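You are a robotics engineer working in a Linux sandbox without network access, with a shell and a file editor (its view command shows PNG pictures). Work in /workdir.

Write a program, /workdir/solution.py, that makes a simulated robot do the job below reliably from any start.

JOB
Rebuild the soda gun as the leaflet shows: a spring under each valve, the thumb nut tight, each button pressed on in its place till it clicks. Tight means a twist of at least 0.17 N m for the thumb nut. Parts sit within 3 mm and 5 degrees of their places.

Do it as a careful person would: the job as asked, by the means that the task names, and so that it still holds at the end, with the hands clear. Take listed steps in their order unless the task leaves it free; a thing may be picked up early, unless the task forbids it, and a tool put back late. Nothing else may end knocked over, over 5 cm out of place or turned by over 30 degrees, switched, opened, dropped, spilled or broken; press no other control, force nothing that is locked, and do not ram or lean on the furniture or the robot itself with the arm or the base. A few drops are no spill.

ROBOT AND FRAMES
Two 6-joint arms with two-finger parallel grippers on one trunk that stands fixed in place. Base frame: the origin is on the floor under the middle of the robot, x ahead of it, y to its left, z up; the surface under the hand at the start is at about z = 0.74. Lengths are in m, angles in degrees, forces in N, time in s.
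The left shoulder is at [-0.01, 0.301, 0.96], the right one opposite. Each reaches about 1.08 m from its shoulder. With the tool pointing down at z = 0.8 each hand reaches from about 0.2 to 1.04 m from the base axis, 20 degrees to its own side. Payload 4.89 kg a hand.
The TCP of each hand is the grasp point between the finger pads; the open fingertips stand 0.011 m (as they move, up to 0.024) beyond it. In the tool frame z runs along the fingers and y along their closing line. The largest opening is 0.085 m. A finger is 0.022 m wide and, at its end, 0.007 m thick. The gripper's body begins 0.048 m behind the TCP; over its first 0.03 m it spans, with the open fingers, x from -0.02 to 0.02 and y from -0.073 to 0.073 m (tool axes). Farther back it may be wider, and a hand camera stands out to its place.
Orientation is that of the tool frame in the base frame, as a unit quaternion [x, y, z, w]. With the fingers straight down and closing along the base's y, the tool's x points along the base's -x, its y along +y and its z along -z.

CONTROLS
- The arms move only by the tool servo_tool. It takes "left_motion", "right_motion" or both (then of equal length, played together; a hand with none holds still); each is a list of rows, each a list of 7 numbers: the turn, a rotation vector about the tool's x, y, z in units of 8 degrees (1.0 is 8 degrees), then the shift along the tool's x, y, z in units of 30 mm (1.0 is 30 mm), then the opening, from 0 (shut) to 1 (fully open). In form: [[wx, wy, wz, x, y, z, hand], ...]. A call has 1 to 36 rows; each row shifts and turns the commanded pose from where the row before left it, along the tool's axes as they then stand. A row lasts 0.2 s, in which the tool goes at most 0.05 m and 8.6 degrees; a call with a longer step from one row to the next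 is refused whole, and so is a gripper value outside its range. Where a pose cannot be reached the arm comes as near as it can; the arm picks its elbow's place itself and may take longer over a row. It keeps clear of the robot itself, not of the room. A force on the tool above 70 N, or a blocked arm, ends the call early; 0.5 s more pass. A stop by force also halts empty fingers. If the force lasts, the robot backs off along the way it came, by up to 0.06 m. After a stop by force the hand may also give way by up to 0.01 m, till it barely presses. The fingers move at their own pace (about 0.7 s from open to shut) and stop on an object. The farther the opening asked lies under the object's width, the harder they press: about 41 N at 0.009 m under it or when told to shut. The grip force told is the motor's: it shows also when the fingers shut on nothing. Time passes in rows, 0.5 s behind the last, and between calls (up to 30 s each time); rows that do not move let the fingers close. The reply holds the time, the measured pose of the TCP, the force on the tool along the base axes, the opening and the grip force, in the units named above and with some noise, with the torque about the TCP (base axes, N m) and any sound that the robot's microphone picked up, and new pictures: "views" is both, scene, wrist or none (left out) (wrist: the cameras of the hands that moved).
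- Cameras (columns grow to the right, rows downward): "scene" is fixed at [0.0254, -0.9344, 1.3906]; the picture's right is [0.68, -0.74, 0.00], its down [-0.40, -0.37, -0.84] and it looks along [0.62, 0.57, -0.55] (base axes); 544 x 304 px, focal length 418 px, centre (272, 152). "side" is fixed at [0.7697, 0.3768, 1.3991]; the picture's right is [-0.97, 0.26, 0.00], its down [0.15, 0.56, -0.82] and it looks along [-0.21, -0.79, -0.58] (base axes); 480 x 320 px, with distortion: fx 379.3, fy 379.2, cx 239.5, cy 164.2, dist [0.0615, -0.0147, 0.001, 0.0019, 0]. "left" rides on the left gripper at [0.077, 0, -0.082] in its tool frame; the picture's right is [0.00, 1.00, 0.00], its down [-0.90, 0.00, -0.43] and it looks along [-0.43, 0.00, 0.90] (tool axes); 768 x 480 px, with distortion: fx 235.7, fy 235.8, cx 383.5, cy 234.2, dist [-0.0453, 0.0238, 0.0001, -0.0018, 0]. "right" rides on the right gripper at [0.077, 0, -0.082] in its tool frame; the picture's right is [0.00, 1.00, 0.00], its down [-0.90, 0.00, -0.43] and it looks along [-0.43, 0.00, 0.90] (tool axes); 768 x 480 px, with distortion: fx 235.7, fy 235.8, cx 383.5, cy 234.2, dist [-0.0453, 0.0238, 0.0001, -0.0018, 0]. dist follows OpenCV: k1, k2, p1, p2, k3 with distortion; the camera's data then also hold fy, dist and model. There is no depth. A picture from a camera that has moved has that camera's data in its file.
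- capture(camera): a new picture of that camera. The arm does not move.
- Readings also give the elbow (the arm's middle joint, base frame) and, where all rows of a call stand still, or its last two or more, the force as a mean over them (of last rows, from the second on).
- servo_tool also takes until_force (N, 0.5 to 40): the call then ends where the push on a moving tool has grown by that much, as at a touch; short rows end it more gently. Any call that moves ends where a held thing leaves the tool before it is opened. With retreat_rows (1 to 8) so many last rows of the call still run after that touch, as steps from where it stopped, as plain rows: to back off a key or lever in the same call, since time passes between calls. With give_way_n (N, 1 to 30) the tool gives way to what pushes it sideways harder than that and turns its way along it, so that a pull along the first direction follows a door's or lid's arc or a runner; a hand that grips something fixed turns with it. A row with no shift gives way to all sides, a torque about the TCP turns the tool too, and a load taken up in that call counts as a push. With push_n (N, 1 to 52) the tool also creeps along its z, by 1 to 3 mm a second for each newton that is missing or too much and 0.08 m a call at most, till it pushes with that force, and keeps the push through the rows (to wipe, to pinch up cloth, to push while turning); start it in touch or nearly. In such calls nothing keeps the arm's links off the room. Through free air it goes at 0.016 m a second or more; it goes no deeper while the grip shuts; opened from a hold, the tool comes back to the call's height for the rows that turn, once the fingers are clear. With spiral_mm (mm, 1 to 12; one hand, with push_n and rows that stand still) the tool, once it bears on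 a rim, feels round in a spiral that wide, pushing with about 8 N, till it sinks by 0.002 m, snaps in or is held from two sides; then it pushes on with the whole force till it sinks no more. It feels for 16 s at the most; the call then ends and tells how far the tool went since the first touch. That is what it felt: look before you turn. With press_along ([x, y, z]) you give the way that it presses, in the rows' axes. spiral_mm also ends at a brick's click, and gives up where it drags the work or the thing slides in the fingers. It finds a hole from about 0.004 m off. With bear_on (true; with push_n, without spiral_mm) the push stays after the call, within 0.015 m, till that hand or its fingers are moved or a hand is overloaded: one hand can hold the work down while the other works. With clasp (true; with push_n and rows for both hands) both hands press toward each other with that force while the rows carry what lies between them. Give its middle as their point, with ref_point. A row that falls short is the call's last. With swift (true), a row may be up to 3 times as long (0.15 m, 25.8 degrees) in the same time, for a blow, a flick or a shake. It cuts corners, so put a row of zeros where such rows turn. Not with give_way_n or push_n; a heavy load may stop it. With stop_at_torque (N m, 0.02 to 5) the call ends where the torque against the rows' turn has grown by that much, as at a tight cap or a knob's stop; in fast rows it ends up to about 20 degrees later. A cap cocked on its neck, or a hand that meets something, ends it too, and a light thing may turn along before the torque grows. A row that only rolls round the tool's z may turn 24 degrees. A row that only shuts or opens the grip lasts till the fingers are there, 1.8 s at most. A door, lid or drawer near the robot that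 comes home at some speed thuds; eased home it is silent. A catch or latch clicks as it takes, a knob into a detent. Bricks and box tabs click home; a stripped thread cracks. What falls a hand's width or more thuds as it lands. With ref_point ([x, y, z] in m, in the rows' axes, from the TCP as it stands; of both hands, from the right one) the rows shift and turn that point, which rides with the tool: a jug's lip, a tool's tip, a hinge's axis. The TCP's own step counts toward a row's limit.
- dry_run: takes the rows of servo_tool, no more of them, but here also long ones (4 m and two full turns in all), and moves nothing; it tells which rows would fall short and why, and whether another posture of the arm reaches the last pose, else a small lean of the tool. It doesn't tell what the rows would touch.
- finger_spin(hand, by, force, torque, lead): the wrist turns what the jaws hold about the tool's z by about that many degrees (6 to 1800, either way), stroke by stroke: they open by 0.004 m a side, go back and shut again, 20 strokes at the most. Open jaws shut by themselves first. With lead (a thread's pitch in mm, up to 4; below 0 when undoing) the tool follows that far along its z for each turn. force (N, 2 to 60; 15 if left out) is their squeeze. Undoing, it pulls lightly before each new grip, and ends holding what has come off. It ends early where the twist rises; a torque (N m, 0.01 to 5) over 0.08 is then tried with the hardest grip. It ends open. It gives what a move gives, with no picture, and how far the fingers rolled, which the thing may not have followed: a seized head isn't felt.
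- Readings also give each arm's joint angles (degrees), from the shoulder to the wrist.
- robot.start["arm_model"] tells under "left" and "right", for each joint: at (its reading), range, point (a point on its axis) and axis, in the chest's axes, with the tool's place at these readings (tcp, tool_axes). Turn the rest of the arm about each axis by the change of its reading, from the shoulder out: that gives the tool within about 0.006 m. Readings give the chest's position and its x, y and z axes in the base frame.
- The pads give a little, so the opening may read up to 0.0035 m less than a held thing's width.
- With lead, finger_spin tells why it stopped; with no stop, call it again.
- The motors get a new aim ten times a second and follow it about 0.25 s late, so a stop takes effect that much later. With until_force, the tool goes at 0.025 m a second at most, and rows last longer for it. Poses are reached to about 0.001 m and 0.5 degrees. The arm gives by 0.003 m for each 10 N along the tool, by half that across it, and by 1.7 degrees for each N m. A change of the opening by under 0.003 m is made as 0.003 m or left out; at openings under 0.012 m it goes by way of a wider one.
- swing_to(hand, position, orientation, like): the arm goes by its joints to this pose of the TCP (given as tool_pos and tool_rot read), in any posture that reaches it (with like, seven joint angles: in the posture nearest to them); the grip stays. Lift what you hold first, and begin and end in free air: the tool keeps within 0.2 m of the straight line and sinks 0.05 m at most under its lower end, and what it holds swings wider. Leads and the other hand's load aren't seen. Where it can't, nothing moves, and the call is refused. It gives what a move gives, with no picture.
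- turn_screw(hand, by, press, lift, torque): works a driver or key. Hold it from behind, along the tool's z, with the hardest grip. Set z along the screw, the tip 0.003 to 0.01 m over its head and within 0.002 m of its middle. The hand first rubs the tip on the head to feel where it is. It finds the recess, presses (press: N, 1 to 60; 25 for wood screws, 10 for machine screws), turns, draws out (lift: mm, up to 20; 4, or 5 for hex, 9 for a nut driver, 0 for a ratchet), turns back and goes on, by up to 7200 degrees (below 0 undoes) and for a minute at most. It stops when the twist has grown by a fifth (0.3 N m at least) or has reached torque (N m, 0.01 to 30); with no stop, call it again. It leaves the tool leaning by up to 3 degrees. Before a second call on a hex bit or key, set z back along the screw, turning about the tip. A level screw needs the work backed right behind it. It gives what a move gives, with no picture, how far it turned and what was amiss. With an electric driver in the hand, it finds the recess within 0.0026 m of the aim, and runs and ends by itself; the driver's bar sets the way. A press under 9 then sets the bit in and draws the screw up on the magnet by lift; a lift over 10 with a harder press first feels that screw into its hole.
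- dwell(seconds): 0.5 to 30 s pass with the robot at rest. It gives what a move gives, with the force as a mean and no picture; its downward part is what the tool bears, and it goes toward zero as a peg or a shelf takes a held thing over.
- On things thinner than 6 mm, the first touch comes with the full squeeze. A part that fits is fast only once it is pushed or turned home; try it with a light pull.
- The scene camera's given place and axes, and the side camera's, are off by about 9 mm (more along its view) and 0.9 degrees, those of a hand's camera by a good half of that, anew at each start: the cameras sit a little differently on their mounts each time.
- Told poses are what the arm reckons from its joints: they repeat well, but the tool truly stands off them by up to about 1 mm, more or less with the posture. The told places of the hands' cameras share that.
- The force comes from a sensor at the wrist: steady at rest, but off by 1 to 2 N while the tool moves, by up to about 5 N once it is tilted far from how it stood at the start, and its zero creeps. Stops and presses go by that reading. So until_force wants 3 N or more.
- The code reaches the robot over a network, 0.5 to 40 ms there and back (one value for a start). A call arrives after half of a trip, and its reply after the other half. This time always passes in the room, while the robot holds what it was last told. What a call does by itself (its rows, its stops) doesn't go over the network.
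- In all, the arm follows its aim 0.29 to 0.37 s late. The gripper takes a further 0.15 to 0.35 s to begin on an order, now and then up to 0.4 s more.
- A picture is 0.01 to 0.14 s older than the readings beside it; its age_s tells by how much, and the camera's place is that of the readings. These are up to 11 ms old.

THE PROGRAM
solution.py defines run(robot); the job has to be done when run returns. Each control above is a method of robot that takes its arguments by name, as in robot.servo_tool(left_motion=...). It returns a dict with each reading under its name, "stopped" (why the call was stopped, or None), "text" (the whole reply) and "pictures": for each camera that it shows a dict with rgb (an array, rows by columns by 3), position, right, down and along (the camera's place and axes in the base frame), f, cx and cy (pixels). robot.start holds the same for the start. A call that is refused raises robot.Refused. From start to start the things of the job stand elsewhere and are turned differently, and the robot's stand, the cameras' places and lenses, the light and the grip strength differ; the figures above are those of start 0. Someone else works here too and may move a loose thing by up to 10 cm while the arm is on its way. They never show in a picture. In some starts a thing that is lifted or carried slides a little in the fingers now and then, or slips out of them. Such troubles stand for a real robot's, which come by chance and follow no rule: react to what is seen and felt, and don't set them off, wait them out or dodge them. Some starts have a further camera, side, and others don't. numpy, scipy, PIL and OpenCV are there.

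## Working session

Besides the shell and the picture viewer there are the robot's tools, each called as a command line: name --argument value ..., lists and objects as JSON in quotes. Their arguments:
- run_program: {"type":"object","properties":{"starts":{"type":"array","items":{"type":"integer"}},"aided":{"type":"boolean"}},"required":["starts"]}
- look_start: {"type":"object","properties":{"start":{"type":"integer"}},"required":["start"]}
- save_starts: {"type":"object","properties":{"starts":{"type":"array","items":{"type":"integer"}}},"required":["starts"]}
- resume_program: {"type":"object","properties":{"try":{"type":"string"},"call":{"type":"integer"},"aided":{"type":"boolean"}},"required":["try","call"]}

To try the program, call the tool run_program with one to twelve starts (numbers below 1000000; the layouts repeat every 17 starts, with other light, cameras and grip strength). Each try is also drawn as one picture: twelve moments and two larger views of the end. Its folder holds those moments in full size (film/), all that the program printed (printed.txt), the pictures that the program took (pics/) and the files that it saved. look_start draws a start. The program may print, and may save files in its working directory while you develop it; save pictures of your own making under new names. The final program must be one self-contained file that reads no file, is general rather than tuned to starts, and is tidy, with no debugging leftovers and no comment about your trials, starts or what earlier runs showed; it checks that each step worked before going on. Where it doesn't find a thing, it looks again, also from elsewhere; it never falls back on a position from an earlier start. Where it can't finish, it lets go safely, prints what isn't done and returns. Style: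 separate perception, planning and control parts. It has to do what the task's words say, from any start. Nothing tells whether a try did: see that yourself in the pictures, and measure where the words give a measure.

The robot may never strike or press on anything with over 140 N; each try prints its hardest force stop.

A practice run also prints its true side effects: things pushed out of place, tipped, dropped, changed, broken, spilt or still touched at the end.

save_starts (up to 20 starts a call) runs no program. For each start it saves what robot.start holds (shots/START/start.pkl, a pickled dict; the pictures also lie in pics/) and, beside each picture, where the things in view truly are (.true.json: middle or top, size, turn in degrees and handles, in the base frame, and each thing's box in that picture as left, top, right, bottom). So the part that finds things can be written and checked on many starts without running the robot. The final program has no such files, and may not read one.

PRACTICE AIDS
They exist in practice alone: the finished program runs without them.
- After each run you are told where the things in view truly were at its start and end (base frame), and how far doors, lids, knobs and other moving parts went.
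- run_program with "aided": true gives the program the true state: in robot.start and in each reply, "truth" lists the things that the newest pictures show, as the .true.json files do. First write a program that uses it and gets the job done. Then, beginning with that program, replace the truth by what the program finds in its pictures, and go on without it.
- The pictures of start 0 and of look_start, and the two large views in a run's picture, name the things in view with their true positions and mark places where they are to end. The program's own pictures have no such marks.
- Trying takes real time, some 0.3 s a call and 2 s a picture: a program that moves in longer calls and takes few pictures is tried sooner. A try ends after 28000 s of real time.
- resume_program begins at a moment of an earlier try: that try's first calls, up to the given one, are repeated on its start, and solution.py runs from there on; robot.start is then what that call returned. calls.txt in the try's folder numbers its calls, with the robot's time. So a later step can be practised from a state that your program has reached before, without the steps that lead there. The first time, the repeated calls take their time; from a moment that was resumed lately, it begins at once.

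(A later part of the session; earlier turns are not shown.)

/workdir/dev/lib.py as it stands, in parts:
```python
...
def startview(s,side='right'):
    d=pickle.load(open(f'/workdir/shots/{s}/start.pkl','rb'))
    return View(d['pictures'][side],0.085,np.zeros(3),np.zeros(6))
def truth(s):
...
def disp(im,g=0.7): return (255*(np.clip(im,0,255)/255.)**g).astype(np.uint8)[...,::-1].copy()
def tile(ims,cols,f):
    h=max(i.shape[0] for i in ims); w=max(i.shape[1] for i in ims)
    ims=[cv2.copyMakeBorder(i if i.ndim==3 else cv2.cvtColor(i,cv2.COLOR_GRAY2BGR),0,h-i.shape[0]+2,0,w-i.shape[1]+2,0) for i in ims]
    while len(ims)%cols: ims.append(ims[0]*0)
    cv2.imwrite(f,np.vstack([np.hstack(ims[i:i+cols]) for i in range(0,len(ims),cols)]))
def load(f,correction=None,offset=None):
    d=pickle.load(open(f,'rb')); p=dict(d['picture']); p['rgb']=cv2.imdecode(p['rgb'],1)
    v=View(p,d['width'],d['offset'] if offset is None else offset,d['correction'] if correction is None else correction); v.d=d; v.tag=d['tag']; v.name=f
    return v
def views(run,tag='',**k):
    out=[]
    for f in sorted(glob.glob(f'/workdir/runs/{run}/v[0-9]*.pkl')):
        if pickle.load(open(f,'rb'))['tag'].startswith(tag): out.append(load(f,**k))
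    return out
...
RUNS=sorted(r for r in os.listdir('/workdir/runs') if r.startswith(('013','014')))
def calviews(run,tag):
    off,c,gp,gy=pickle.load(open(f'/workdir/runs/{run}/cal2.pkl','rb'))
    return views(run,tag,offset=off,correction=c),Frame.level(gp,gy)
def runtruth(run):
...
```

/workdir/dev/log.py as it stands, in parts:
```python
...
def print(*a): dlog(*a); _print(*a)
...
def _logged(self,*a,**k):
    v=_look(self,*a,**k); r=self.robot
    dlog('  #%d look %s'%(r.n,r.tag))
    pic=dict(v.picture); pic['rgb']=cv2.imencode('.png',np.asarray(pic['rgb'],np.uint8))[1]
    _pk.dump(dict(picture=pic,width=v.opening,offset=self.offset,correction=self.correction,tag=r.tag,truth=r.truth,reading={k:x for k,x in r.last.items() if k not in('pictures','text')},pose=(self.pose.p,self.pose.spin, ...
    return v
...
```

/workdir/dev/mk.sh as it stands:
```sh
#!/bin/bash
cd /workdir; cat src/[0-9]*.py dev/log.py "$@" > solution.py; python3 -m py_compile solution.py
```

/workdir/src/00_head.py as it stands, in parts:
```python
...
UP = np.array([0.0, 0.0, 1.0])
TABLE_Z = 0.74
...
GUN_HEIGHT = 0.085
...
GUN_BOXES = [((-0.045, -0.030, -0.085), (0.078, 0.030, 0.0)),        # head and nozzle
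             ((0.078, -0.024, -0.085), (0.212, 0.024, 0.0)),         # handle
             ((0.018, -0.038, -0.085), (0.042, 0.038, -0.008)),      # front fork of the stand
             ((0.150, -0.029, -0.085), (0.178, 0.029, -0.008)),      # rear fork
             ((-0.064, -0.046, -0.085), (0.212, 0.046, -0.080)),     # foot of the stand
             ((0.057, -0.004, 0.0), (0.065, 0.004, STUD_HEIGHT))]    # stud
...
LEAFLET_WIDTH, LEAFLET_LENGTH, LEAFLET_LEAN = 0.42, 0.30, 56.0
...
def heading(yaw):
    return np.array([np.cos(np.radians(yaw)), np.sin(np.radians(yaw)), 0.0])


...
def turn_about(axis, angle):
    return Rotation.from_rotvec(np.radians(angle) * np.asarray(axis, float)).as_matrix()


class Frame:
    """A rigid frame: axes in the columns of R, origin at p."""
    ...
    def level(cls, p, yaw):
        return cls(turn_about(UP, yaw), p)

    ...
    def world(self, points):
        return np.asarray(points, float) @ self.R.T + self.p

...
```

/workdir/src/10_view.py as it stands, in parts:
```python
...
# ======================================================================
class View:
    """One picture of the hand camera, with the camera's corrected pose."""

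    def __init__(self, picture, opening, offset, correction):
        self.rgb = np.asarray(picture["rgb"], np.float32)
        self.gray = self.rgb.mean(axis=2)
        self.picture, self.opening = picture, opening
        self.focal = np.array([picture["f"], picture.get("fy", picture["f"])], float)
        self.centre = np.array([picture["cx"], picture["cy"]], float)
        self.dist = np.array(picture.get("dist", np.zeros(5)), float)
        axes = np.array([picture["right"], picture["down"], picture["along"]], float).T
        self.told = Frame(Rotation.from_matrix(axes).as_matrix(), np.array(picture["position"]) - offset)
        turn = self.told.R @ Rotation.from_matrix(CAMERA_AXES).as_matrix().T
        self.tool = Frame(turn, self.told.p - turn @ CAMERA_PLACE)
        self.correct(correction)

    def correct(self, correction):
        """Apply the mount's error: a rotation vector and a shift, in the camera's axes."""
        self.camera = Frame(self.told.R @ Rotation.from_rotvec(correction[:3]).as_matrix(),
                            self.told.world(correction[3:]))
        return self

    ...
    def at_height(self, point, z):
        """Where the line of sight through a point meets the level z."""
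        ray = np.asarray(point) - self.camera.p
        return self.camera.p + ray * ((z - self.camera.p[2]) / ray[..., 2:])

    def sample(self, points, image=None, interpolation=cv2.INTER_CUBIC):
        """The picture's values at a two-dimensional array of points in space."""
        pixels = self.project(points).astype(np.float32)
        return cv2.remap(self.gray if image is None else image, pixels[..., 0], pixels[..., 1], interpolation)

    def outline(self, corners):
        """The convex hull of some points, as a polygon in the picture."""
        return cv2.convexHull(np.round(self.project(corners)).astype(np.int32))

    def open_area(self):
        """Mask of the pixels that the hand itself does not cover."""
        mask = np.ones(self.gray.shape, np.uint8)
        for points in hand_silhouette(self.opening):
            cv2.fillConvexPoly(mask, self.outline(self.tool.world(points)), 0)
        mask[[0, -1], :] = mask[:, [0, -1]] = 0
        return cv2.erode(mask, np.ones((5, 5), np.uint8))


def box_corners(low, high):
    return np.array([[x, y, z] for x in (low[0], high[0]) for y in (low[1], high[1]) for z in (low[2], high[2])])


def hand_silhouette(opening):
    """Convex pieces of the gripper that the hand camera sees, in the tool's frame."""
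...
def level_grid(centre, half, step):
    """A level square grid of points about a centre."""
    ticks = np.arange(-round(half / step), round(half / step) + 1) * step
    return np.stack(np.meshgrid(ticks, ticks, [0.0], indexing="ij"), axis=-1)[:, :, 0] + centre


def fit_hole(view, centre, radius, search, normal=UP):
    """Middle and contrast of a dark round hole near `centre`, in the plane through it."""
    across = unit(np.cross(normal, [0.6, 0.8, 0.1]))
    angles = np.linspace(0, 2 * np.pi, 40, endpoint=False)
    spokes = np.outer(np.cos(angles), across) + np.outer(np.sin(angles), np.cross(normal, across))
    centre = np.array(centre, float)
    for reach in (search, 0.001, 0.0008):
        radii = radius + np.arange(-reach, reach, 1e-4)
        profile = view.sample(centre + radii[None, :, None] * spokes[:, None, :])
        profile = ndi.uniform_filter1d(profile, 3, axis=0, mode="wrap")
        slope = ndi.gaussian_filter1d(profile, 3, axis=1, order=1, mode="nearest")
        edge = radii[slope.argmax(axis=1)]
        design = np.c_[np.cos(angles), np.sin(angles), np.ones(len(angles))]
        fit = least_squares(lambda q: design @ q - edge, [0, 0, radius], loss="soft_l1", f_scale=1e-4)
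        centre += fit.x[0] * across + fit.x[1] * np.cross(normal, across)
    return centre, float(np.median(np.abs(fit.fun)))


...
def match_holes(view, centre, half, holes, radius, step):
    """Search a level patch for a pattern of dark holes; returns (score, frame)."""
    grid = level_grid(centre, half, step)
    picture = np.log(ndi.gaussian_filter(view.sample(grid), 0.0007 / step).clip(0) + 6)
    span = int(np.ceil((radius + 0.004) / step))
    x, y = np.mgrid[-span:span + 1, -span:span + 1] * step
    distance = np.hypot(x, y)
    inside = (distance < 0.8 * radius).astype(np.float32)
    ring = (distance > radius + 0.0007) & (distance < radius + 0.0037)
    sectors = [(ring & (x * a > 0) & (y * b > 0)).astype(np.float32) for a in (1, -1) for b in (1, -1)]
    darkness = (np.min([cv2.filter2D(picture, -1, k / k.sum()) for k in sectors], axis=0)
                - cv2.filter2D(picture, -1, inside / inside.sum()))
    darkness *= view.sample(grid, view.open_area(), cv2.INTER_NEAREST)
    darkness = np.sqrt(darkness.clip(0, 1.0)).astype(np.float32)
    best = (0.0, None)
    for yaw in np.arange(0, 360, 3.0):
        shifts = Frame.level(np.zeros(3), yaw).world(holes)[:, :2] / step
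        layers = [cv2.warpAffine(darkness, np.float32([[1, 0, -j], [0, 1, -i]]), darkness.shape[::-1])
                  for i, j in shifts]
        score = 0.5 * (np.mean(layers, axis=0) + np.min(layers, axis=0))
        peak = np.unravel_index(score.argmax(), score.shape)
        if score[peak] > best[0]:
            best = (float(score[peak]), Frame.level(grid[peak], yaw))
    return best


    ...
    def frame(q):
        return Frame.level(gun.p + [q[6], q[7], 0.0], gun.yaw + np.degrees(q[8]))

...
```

View /tmp/a.png

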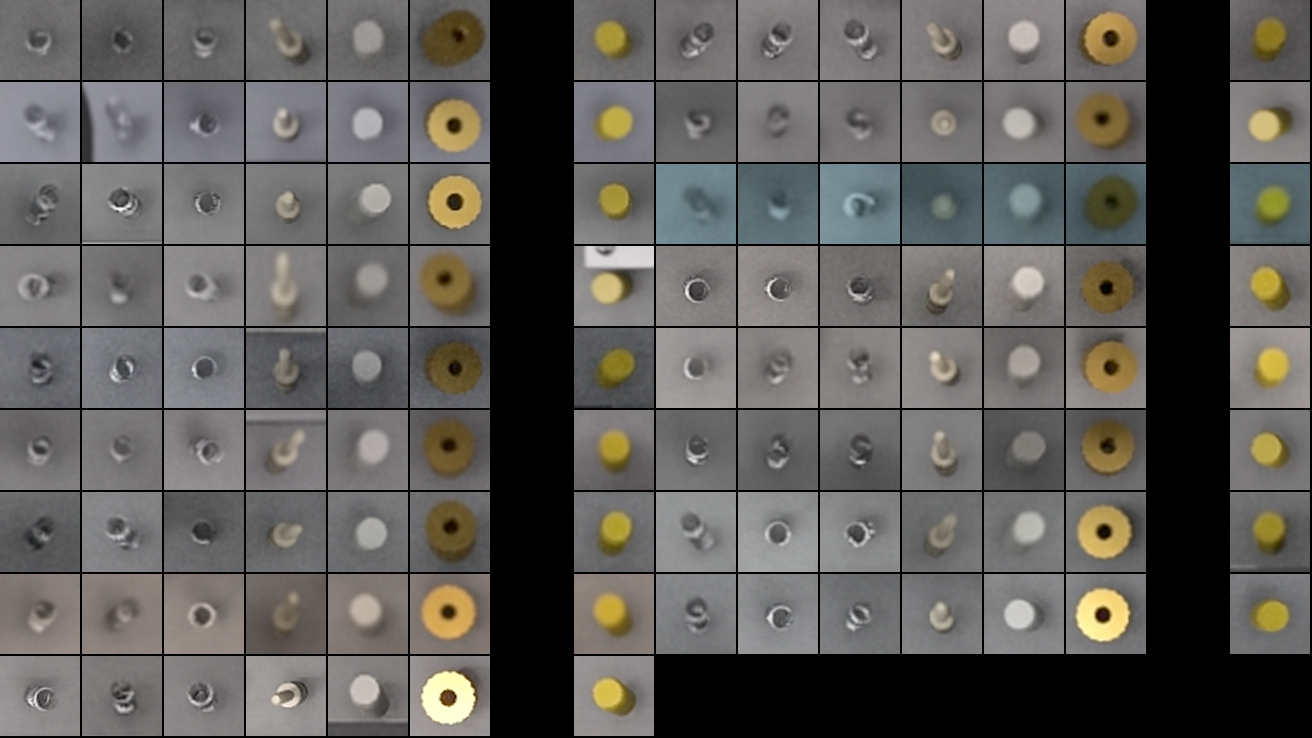

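```bash
cd /workdir; cat > dev/t6.py <<'E'
exec(open('/workdir/dev/lib.py').read())
ims=[]
for run in RUNS[int(sys.argv[1]):int(sys.argv[2])]:
    vs,gun=calviews(run,'wide'); vs=calviews(run,'over')[0]+vs[:1]
    st=0.003
    X,Y=np.meshgrid(np.arange(1.25,0.65,-st),np.arange(0.65,-0.75,-st),indexing='ij'); P=np.stack([X,Y,X*0+0.7435],-1)
    best=np.full(X.shape,1e9); out=np.zeros(X.shape+(3,),np.float32)
    for v in vs:
        m=v.sample(P,v.open_area(),cv2.INTER_NEAREST)>0; d=np.linalg.norm(P-v.camera.p,axis=-1); d[~m]=1e9
        im=v.sample(P,cv2.GaussianBlur(v.rgb,(0,0),1)); k=d<best; out[k]=im[k]; best[k]=d[k]
    L=np.log(out.clip(0)+5); tab=np.median(L[(best<1)&(X<gun.p[0]+0.1)],0); L-=tab
    w=L[...,0]-L[...,2]
    ims+=[disp(out),np.clip(128+w*700,0,255).astype(np.uint8),np.clip(128+L.mean(-1)*160,0,255).astype(np.uint8)]
tile(ims,3,'/tmp/a.png')
E
python3 dev/t6.py 3 9
```

```text
(no output)
```

View /tmp/a.png

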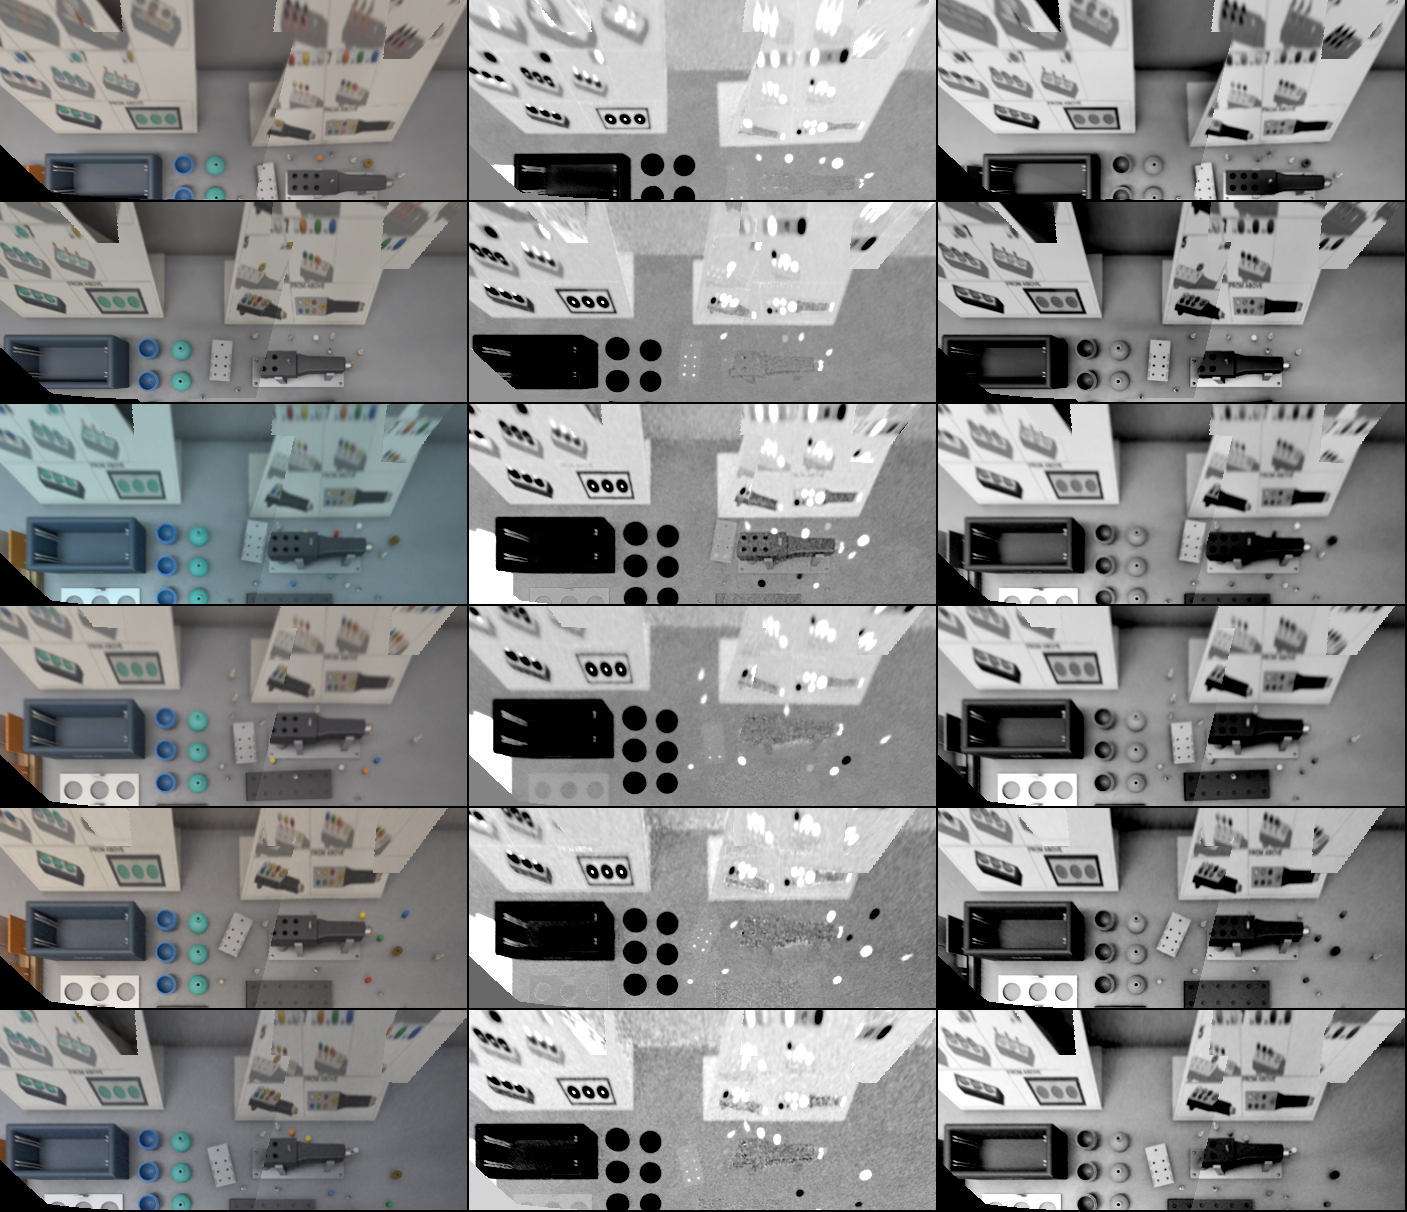

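```bash
cd /workdir; python3 - <<'E'
s=open('src/10_view.py').read()
s=s.replace('''class View:
    """One picture of the hand camera, with the camera's corrected pose."""

    def __init__(self, picture, opening, offset, correction):
        self.rgb = np.asarray(picture["rgb"], np.float32)
''','''@dataclass
class Calibration:
    """What has to be learnt about the hand camera at each start."""
    offset: np.ndarray = field(default_factory=lambda: np.zeros(3))    # of its told place from the arm's
    mount: np.ndarray = field(default_factory=lambda: np.zeros(6))     # rotation vector and shift
    white: np.ndarray = field(default_factory=lambda: np.ones(3))      # gains that make the table grey


class View:
    """One picture of the hand camera, with the camera's corrected pose."""

    def __init__(self, picture, opening, calibration):
        self.rgb = (np.asarray(picture["rgb"]) * calibration.white).astype(np.float32)
''')
s=s.replace('np.array(picture["position"]) - offset)','np.array(picture["position"]) - calibration.offset)')
s=s.replace("        self.correct(correction)\n\n","        self.correct(calibration.mount)\n\n")
s=s.replace('''    def open_area(self):
        """Mask of the pixels that the hand itself does not cover."""
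        mask = np.ones(self.gray.shape, np.uint8)
        for points in hand_silhouette(self.opening):
            cv2.fillConvexPoly(mask, self.outline(self.tool.world(points)), 0)
        mask[[0, -1], :] = mask[:, [0, -1]] = 0
        return cv2.erode(mask, np.ones((5, 5), np.uint8))
''','''    def visible(self, grid, solids=()):
        """Which points of a level grid are in the picture and behind neither the hand nor a convex solid."""
        mask = np.ones(self.gray.shape, np.uint8)
        for points in hand_silhouette(self.opening):
            cv2.fillConvexPoly(mask, self.outline(self.tool.world(points)), 0)
        mask[[0, -1], :] = mask[:, [0, -1]] = 0
        seen = self.sample(grid, cv2.erode(mask, np.ones((7, 7), np.uint8)), cv2.INTER_NEAREST)
        for corners in solids:
            corners = np.minimum(corners, [np.inf, np.inf, self.camera.p[2] - 0.02])
            paint(seen, grid, self.at_height(corners, grid[0, 0, 2]), 0)
        return seen > 0
''')
s=s.replace("    darkness *= view.sample(grid, view.open_area(), cv2.INTER_NEAREST)\n","    darkness *= view.visible(grid)\n")
s=s.replace('''def fit_hole(''','''def paint(image, grid, points, value):
    """Fill the convex hull of some points in an image that is laid out like a level grid."""
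    cells = (np.asarray(points)[:, :2] - grid[0, 0, :2]) / (grid[1, 0, 0] - grid[0, 0, 0])
    hull = cv2.convexHull(np.round(16 * cells[:, ::-1].clip(-5000, 5000)).astype(np.int32))
    return cv2.fillConvexPoly(image, hull, value, cv2.LINE_8, 4)


def fit_hole(''',1)
open('src/10_view.py','w').write(s)
s=open('dev/lib.py').read()
s=s.replace("0.085,np.zeros(3),np.zeros(6))","0.085,Calibration())")
s=s.replace("def load(f,correction=None,offset=None):","def load(f,cal=None):")
s=s.replace("View(p,d['width'],d['offset'] if offset is None else offset,d['correction'] if correction is None else correction)","View(p,d['width'],cal or (Calibration(*d['cal']) if 'cal' in d else Calibration(d['offset'],d['correction'])))")
s=s.replace("    return views(run,tag,offset=off,correction=c),Frame.level(gp,gy)","""    cal=Calibration(off,c); gun=Frame.level(gp,gy)
    cal.white=white_balance(views(run,'cal',cal=cal)[:1],gun)
    return views(run,tag,cal=cal),gun""")
open('dev/lib.py','w').write(s)
s=open('dev/log.py').read()
s=s.replace("offset=self.offset,correction=self.correction,","cal=(self.calibration.offset,self.calibration.mount,self.calibration.white),")
open('dev/log.py','w').write(s)
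E
cat > src/12_scene.py <<'E'
def white_balance(views, gun):
    """Gains that make the table in front of the gun neutral grey."""
    grid = level_grid(gun.world([0.05, 0.0, -GUN_HEIGHT]), 0.15, 0.003)
    colours = np.vstack([view.sample(grid, view.rgb)[view.visible(grid, gun_solids(gun))] for view in views])
    tint = np.median((colours + 1) / (colours + 1).mean(axis=1, keepdims=True), axis=0)
    return 110.0 / np.median(colours) / tint


def gun_solids(gun, margin=0.003):
    return [gun.world(box_corners(np.array(low) - margin, np.array(high) + margin)) for low, high in GUN_BOXES]


def tones(rgb):
    """Log brightness, warmth (red over blue) and greenness of white-balanced colours."""
    red, green, blue = np.moveaxis(np.log(rgb.clip(0) + 8), -1, 0)
    return np.log(rgb.clip(0).mean(axis=-1) + 8), red - blue, 2 * green - red - blue


def mosaic(views, grid, solids=()):
    """Colours of a level grid, each from the nearest view that sees it, and where any view does."""
    rgb, nearest = np.zeros(grid.shape, np.float32), np.full(grid.shape[:2], np.inf)
    for view in views:
        distance = np.where(view.visible(grid, solids), np.linalg.norm(grid - view.camera.p, axis=-1), np.inf)
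        better = distance < nearest
        rgb[better], nearest[better] = view.sample(grid, view.rgb)[better], distance[better]
    seen = np.isfinite(nearest)
    rgb[~seen] = np.median(rgb[seen]) if seen.any() else 0
    return rgb, seen


def find_leaflets(views, gun):
    """The cream cards that stand on the table: for each a frame amid its lower edge, and its width."""
    grid = level_grid([gun.p[0] + 0.2, gun.p[1] + 0.2, TABLE_Z + 0.003], 0.7, 0.003)
    rgb, seen = mosaic(views, grid, gun_solids(gun))
    light, warmth, _ = tones(cv2.GaussianBlur(rgb, (0, 0), 1))
    card = seen & (warmth > 0.06) & (warmth < 0.3) & (light > np.log(100))
    card = ndi.binary_opening(ndi.binary_closing(card, iterations=1), np.ones((3, 3)))
    labels, count = ndi.label(card)
    leaflets = []
    for label in 1 + np.flatnonzero(np.bincount(labels.ravel())[1:] > 1500):
        points = grid[labels == label]
        fronts = []
        for yaw in np.arange(-40, 40.1, 0.5):
            depth = points @ heading(yaw)
            edge = np.partition(depth, 30)[30]
            fronts.append((np.count_nonzero(depth < edge + 0.009), yaw, edge))
        _, yaw, edge = max(fronts)
        along = points[points @ heading(yaw) < edge + 0.018] @ heading(yaw + 90)
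        low, high = np.percentile(along, [0.5, 99.5])
        middle = heading(yaw) * (edge - 0.002) + heading(yaw + 90) * (low + high) / 2 + UP * TABLE_Z
        if high - low > 0.15:
            leaflets.append((Frame.level(middle, yaw), high - low + 0.008))
    return leaflets


def leaflet_solid(frame, width):
    height = width / np.sqrt(2) * np.sin(np.radians(LEAFLET_LEAN))
    depth = height / np.tan(np.radians(LEAFLET_LEAN))
    section = [(-0.003, 0.0), (-0.003, 0.006), (depth - 0.003, height + 0.006), (depth + 0.02, 0.0)]
    return frame.world([[x, side * (width / 2 + 0.003), z] for x, z in section for side in (1, -1)])


def find_rack(views, gun, solids):
    """The frame of the flat black rack, by its outline, or None."""
    grid = level_grid([*gun.world([0.05, -0.12, 0])[:2], TABLE_Z + RACK_SIZE[2]], 0.36, 0.002)
    rgb, seen = mosaic(views, grid, solids)
    light = cv2.GaussianBlur(tones(rgb)[0], (0, 0), 0.8)
    seen = ndi.binary_erosion(seen, iterations=3)
    slopes = [(np.tanh(np.gradient(light, axis=axis) / 0.05) * seen).astype(np.float32) for axis in (0, 1)]
    half = np.array(RACK_SIZE[:2]) / 2
    sides = [(np.linspace(half * [a, b], half * [c, d], round(half[int(a == c)] / 0.001)), [(a + c) / 2, (b + d) / 2])
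             for a, b, c, d in ((1, -1, 1, 1), (-1, -1, -1, 1), (-1, 1, 1, 1), (-1, -1, 1, -1))]
    points = np.vstack([line for line, _ in sides])
    normals = np.vstack([np.tile(normal, (len(line), 1)) for line, normal in sides])
    best = (0.5, None)
    for yaw in np.arange(0, 180, 1.5):
        turn = turn_about(UP, yaw)[:2, :2]
        cells = tuple(np.round(points @ turn.T / 0.002).astype(int).T + 75)
        score = 0
        for axis in (0, 1):
            kernel = np.zeros((151, 151), np.float32)
            np.add.at(kernel, cells, normals @ turn[axis] / len(points))
            score = score + cv2.filter2D(slopes[axis], -1, kernel, borderType=cv2.BORDER_CONSTANT)
        peak = np.unravel_index(score.argmax(), score.shape)
        if score[peak] > best[0]:
            best = (float(score[peak]), Frame.level(grid[peak], yaw))
    return best
E
cat >> src/00_head.py <<'E'
E
sed -i 's/^LEAFLET_WIDTH, LEAFLET_LENGTH, LEAFLET_LEAN = .*/LEAFLET_LEAN = 57.0\nRACK_SIZE = (0.256, 0.086, 0.008)/' src/00_head.py
cat > dev/t7.py <<'E'
exec(open('/workdir/dev/lib.py').read())
import time
ims=[]
for run in RUNS:
    vs,gun=calviews(run,'wide'); vs=calviews(run,'over')[0]+vs; sv=calviews(run,'survey')[0]
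    t=time.time(); ls=find_leaflets(vs,gun); t1=time.time()
    sol=gun_solids(gun)+[leaflet_solid(*l) for l in ls]
    sc,rack=find_rack(sv,gun,sol); t2=time.time()
    print(run,[(np.round(f.p[:2]-gun.p[:2],3),f.yaw.__round__(1),round(w,3)) for f,w in ls],round(sc,2),rack and (np.round(rack.p[:2]-gun.p[:2],3),round(rack.yaw,1)),round(t1-t,1),round(t2-t1,1))
    if run in RUNS[:2]:
        for v in (sv[1],sv[4]):
            im=disp(v.rgb)
            for s in gun_solids(gun,0)+[rack.world(box_corners(-np.array(RACK_SIZE)*[.5,.5,1],np.array(RACK_SIZE)*[.5,.5,0]))]: cv2.polylines(im,[v.outline(s)],True,(0,0,255),1)
            for f,w in ls: cv2.polylines(im,[v.outline(f.world([[0,w/2,0.003],[0,-w/2,0.003]]))],True,(0,255,0),1)
            ims.append(im[::-1,::-1])
tile(ims,2,'/tmp/a.png')
E
python3 dev/t7.py
```

```text
013_start1020 [(array([ 0.123, -0.147]), -4.5, np.float64(0.428)), (array([0.161, 0.547]), -0.5, np.float64(0.443))] 0.86 (array([-0.15 ,  0.012]), 90.0) 0.4 2.6
013_start1021 [(array([ 0.093, -0.033]), -0.5, np.float64(0.419)), (array([0.164, 0.552]), -0.5, np.float64(0.445))] 0.8 (array([-0.148,  0.006]), 90.0) 0.3 2.9
013_start1022 [(array([ 0.123, -0.174]), 0.0, np.float64(0.424)), (array([0.16 , 0.546]), 0.5, np.float64(0.443))] 0.99 (array([-0.15 ,  0.006]), 90.0) 0.3 2.6
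013_start1023 [(array([ 0.128, -0.045]), 2.0, np.float64(0.423)), (array([0.161, 0.548]), -0.5, np.float64(0.44))] 0.99 (array([-0.15 ,  0.004]), 90.0) 0.4 2.6
013_start1024 [(array([ 0.143, -0.061]), -0.5, np.float64(0.422)), (array([0.164, 0.55 ]), -0.5, np.float64(0.449))] 0.9 (array([-0.136, -0.06 ]), 96.0) 0.2 2.5
013_start1025 [(array([ 0.121, -0.087]), 0.5, np.float64(0.419)), (array([0.159, 0.545]), -0.5, np.float64(0.44))] 0.84 (array([-0.148, -0.006]), 90.0) 0.2 2.1
014_start1026 [(array([ 0.107, -0.187]), 8.0, np.float64(0.243)), (array([0.161, 0.548]), -0.5, np.float64(0.434))] 0.85 (array([-0.126,  0.004]), 91.5) 0.3 2.5
014_start1027 [(array([ 0.139, -0.059]), 1.0, np.float64(0.424)), (array([0.16 , 0.544]), 0.5, np.float64(0.432))] 0.8 (array([-0.148,  0.004]), 90.0) 0.3 2.3
014_start1028 [(array([ 0.129, -0.093]), 0.0, np.float64(0.423)), (array([0.162, 0.546]), 0.0, np.float64(0.437))] 0.92 (array([-0.148,  0.004]), 90.0) 0.2 2.1
014_start1029 [(array([ 0.136, -0.032]), -2.5, np.float64(0.423)), (array([0.164, 0.546]), -0.5, np.float64(0.435))] 0.87 (array([-0.15,  0.01]), 90.0) 0.2 2.0
014_start1030 [(array([ 0.131, -0.034]), -1.0, np.float64(0.42)), (array([0.161, 0.549]), -0.5, np.float64(0.444))] 0.89 (array([-0.15 ,  0.006]), 90.0) 0.2 2.0
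014_start1031 [(array([ 0.132, -0.05 ]), 2.0, np.float64(0.422)), (array([0.161, 0.547]), -0.5, np.float64(0.443))] 0.88 (array([-0.15,  0.01]), 90.0) 0.2 2.0
014_start1032 [(array([ 0.117, -0.057]), -2.5, np.float64(0.421)), (array([0.161, 0.548]), -0.5, np.float64(0.44))] 0.9 (array([-0.148,  0.004]), 90.0) 0.2 2.1
014_start1033 [(array([0.119, 0.015]), 0.5, np.float64(0.424)), (array([0.161, 0.544]), -0.5, np.float64(0.431))] 0.73 (array([-0.148,  0.004]), 90.0) 0.2 2.5
014_start1034 [(array([ 0.123, -0.137]), 0.0, np.float64(0.425)), (array([0.163, 0.545]), -0.5, np.float64(0.44))] 0.88 (array([-0.15,  0.01]), 90.0) 0.2 2.4
014_start1035 [(array([ 0.125, -0.074]), -2.0, np.float64(0.418)), (array([0.161, 0.551]), -0.5, np.float64(0.445)), (array([0.732, 0.762]), -39.5, np.float64(0.381))] 0.82 (array([-0.148,  0.014]), 90.0) 0.2 2.4
014_start1036 [(array([ 0.117, -0.038]), 0.0, np.float64(0.419)), (array([0.162, 0.546]), 0.5, np.float64(0.437))] 0.79 (array([-0.148,  0.004]), 90.0) 0.2 2.5
```

View /tmp/a.png

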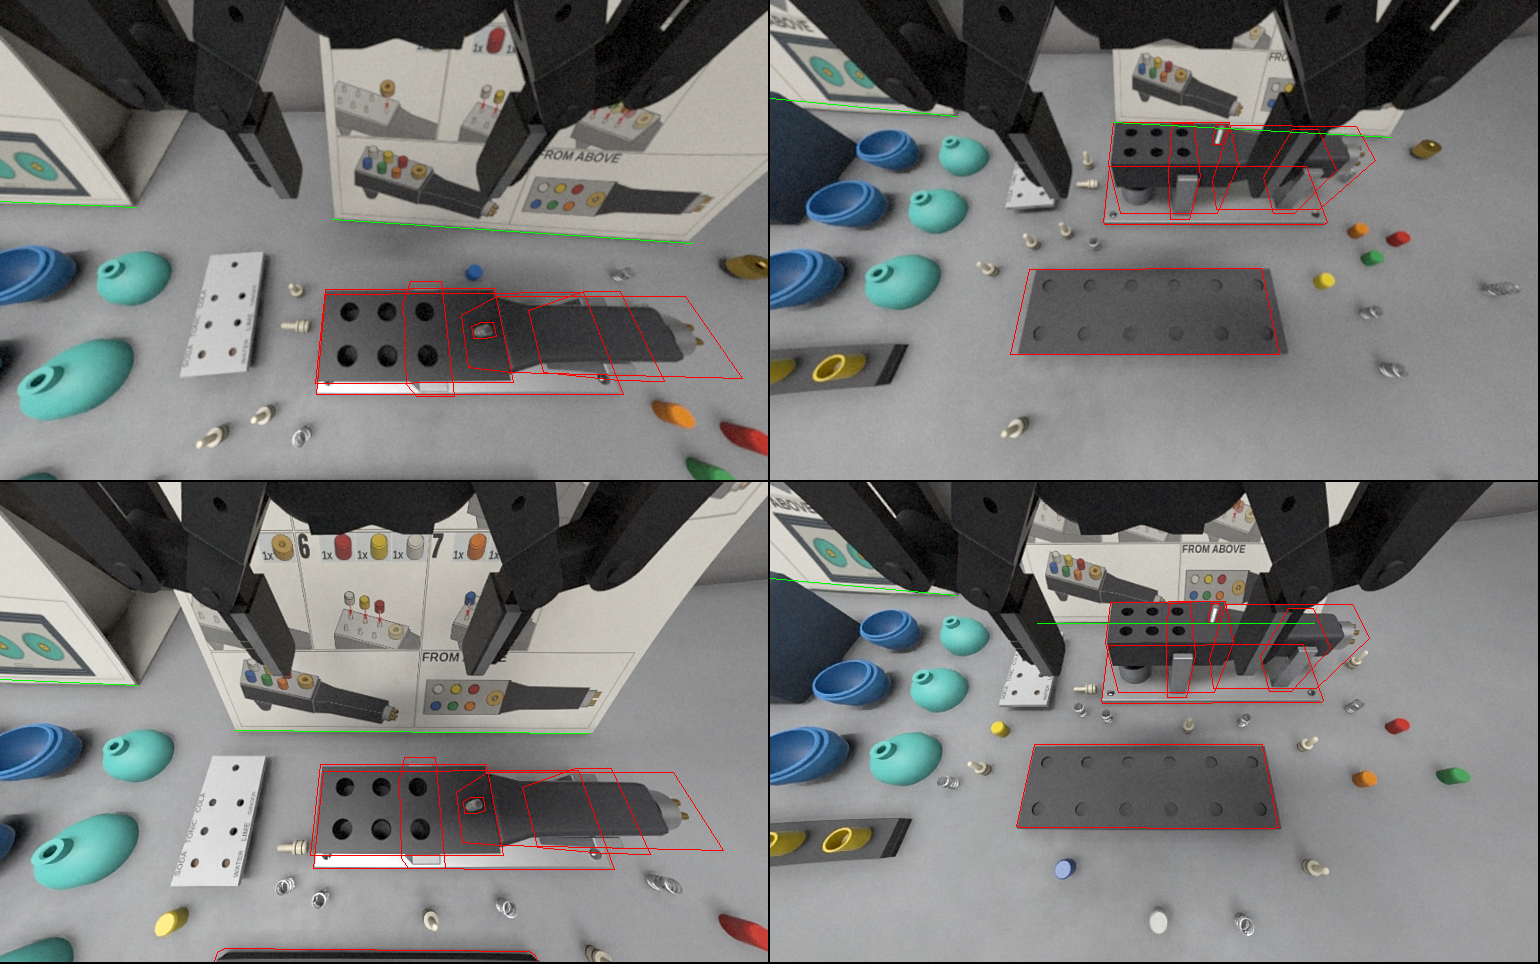

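```bash
cd /workdir; python3 - <<'E'
s=open('src/12_scene.py').read()
a=s.index("            depth = points @ heading(yaw)\n"); b=s.index("        _, yaw, edge = max(fronts)")
s=s[:a]+'''            depth = points @ heading(yaw)
            edges = depth.min() + np.arange(-0.008, 0.06, 0.001)
            nearer = np.searchsorted(np.sort(depth), edges)
            step = nearer[16:] - 2 * nearer[8:-8] + nearer[:-16]
            fronts.append((step.max(), yaw, edges[8 + step.argmax()]))
'''+s[b:]
s=s.replace("along = points[points @ heading(yaw) < edge + 0.018] @ heading(yaw + 90)","along = points[np.abs(points @ heading(yaw) - edge - 0.009) < 0.009] @ heading(yaw + 90)")
s=s.replace("if high - low > 0.15:","if high - low > 0.15 and middle[0] < gun.p[0] + 0.4:")
open('src/12_scene.py','w').write(s)
E
cat > dev/t8.py <<'E'
exec(open('/workdir/dev/lib.py').read())
ims=[]
for run in RUNS[2:4]:
    sv,gun=calviews(run,'survey')
    for v in (sv[4],sv[7]):
        X,Y=np.meshgrid(np.arange(-0.06,0.06,0.0005),np.arange(-0.15,0.15,0.0005),indexing='ij')
        P=np.stack([X+gun.p[0]-0.15,Y+gun.p[1]+0.005,X*0+0.752],-1)
        im=v.sample(P); ims.append(np.clip(im*2,0,255).astype(np.uint8))
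        g=np.abs(np.diff(ndi.gaussian_filter1d(im[100:140].mean(0),1))); h=np.abs(np.diff(ndi.gaussian_filter1d(im[:,200:400].mean(1),1)))
        print((g[:300].argmax()+.5)*.5-150,(300.5+g[300:].argmax())*.5-150,(h[:120].argmax()+.5)*.5-60,(120.5+h[120:].argmax())*.5-60)
tile(ims,2,'/tmp/a.png')
vs,gun=calviews(RUNS[6],'wide'); print([(np.round(f.p[:2]-gun.p[:2],3),f.yaw,round(w,3)) for f,w in find_leaflets(calviews(RUNS[6],'over')[0]+vs,gun)])
E
python3 dev/t8.py
```

```text
-127.75 126.25 -42.75 41.75
-112.25 110.25 -51.25 41.25
-127.75 126.25 -42.75 41.75
-117.25 114.75 -50.75 41.25
[(array([ 0.119, -0.092]), -1.0, np.float64(0.424)), (array([0.161, 0.545]), 0.0, np.float64(0.435))]
```

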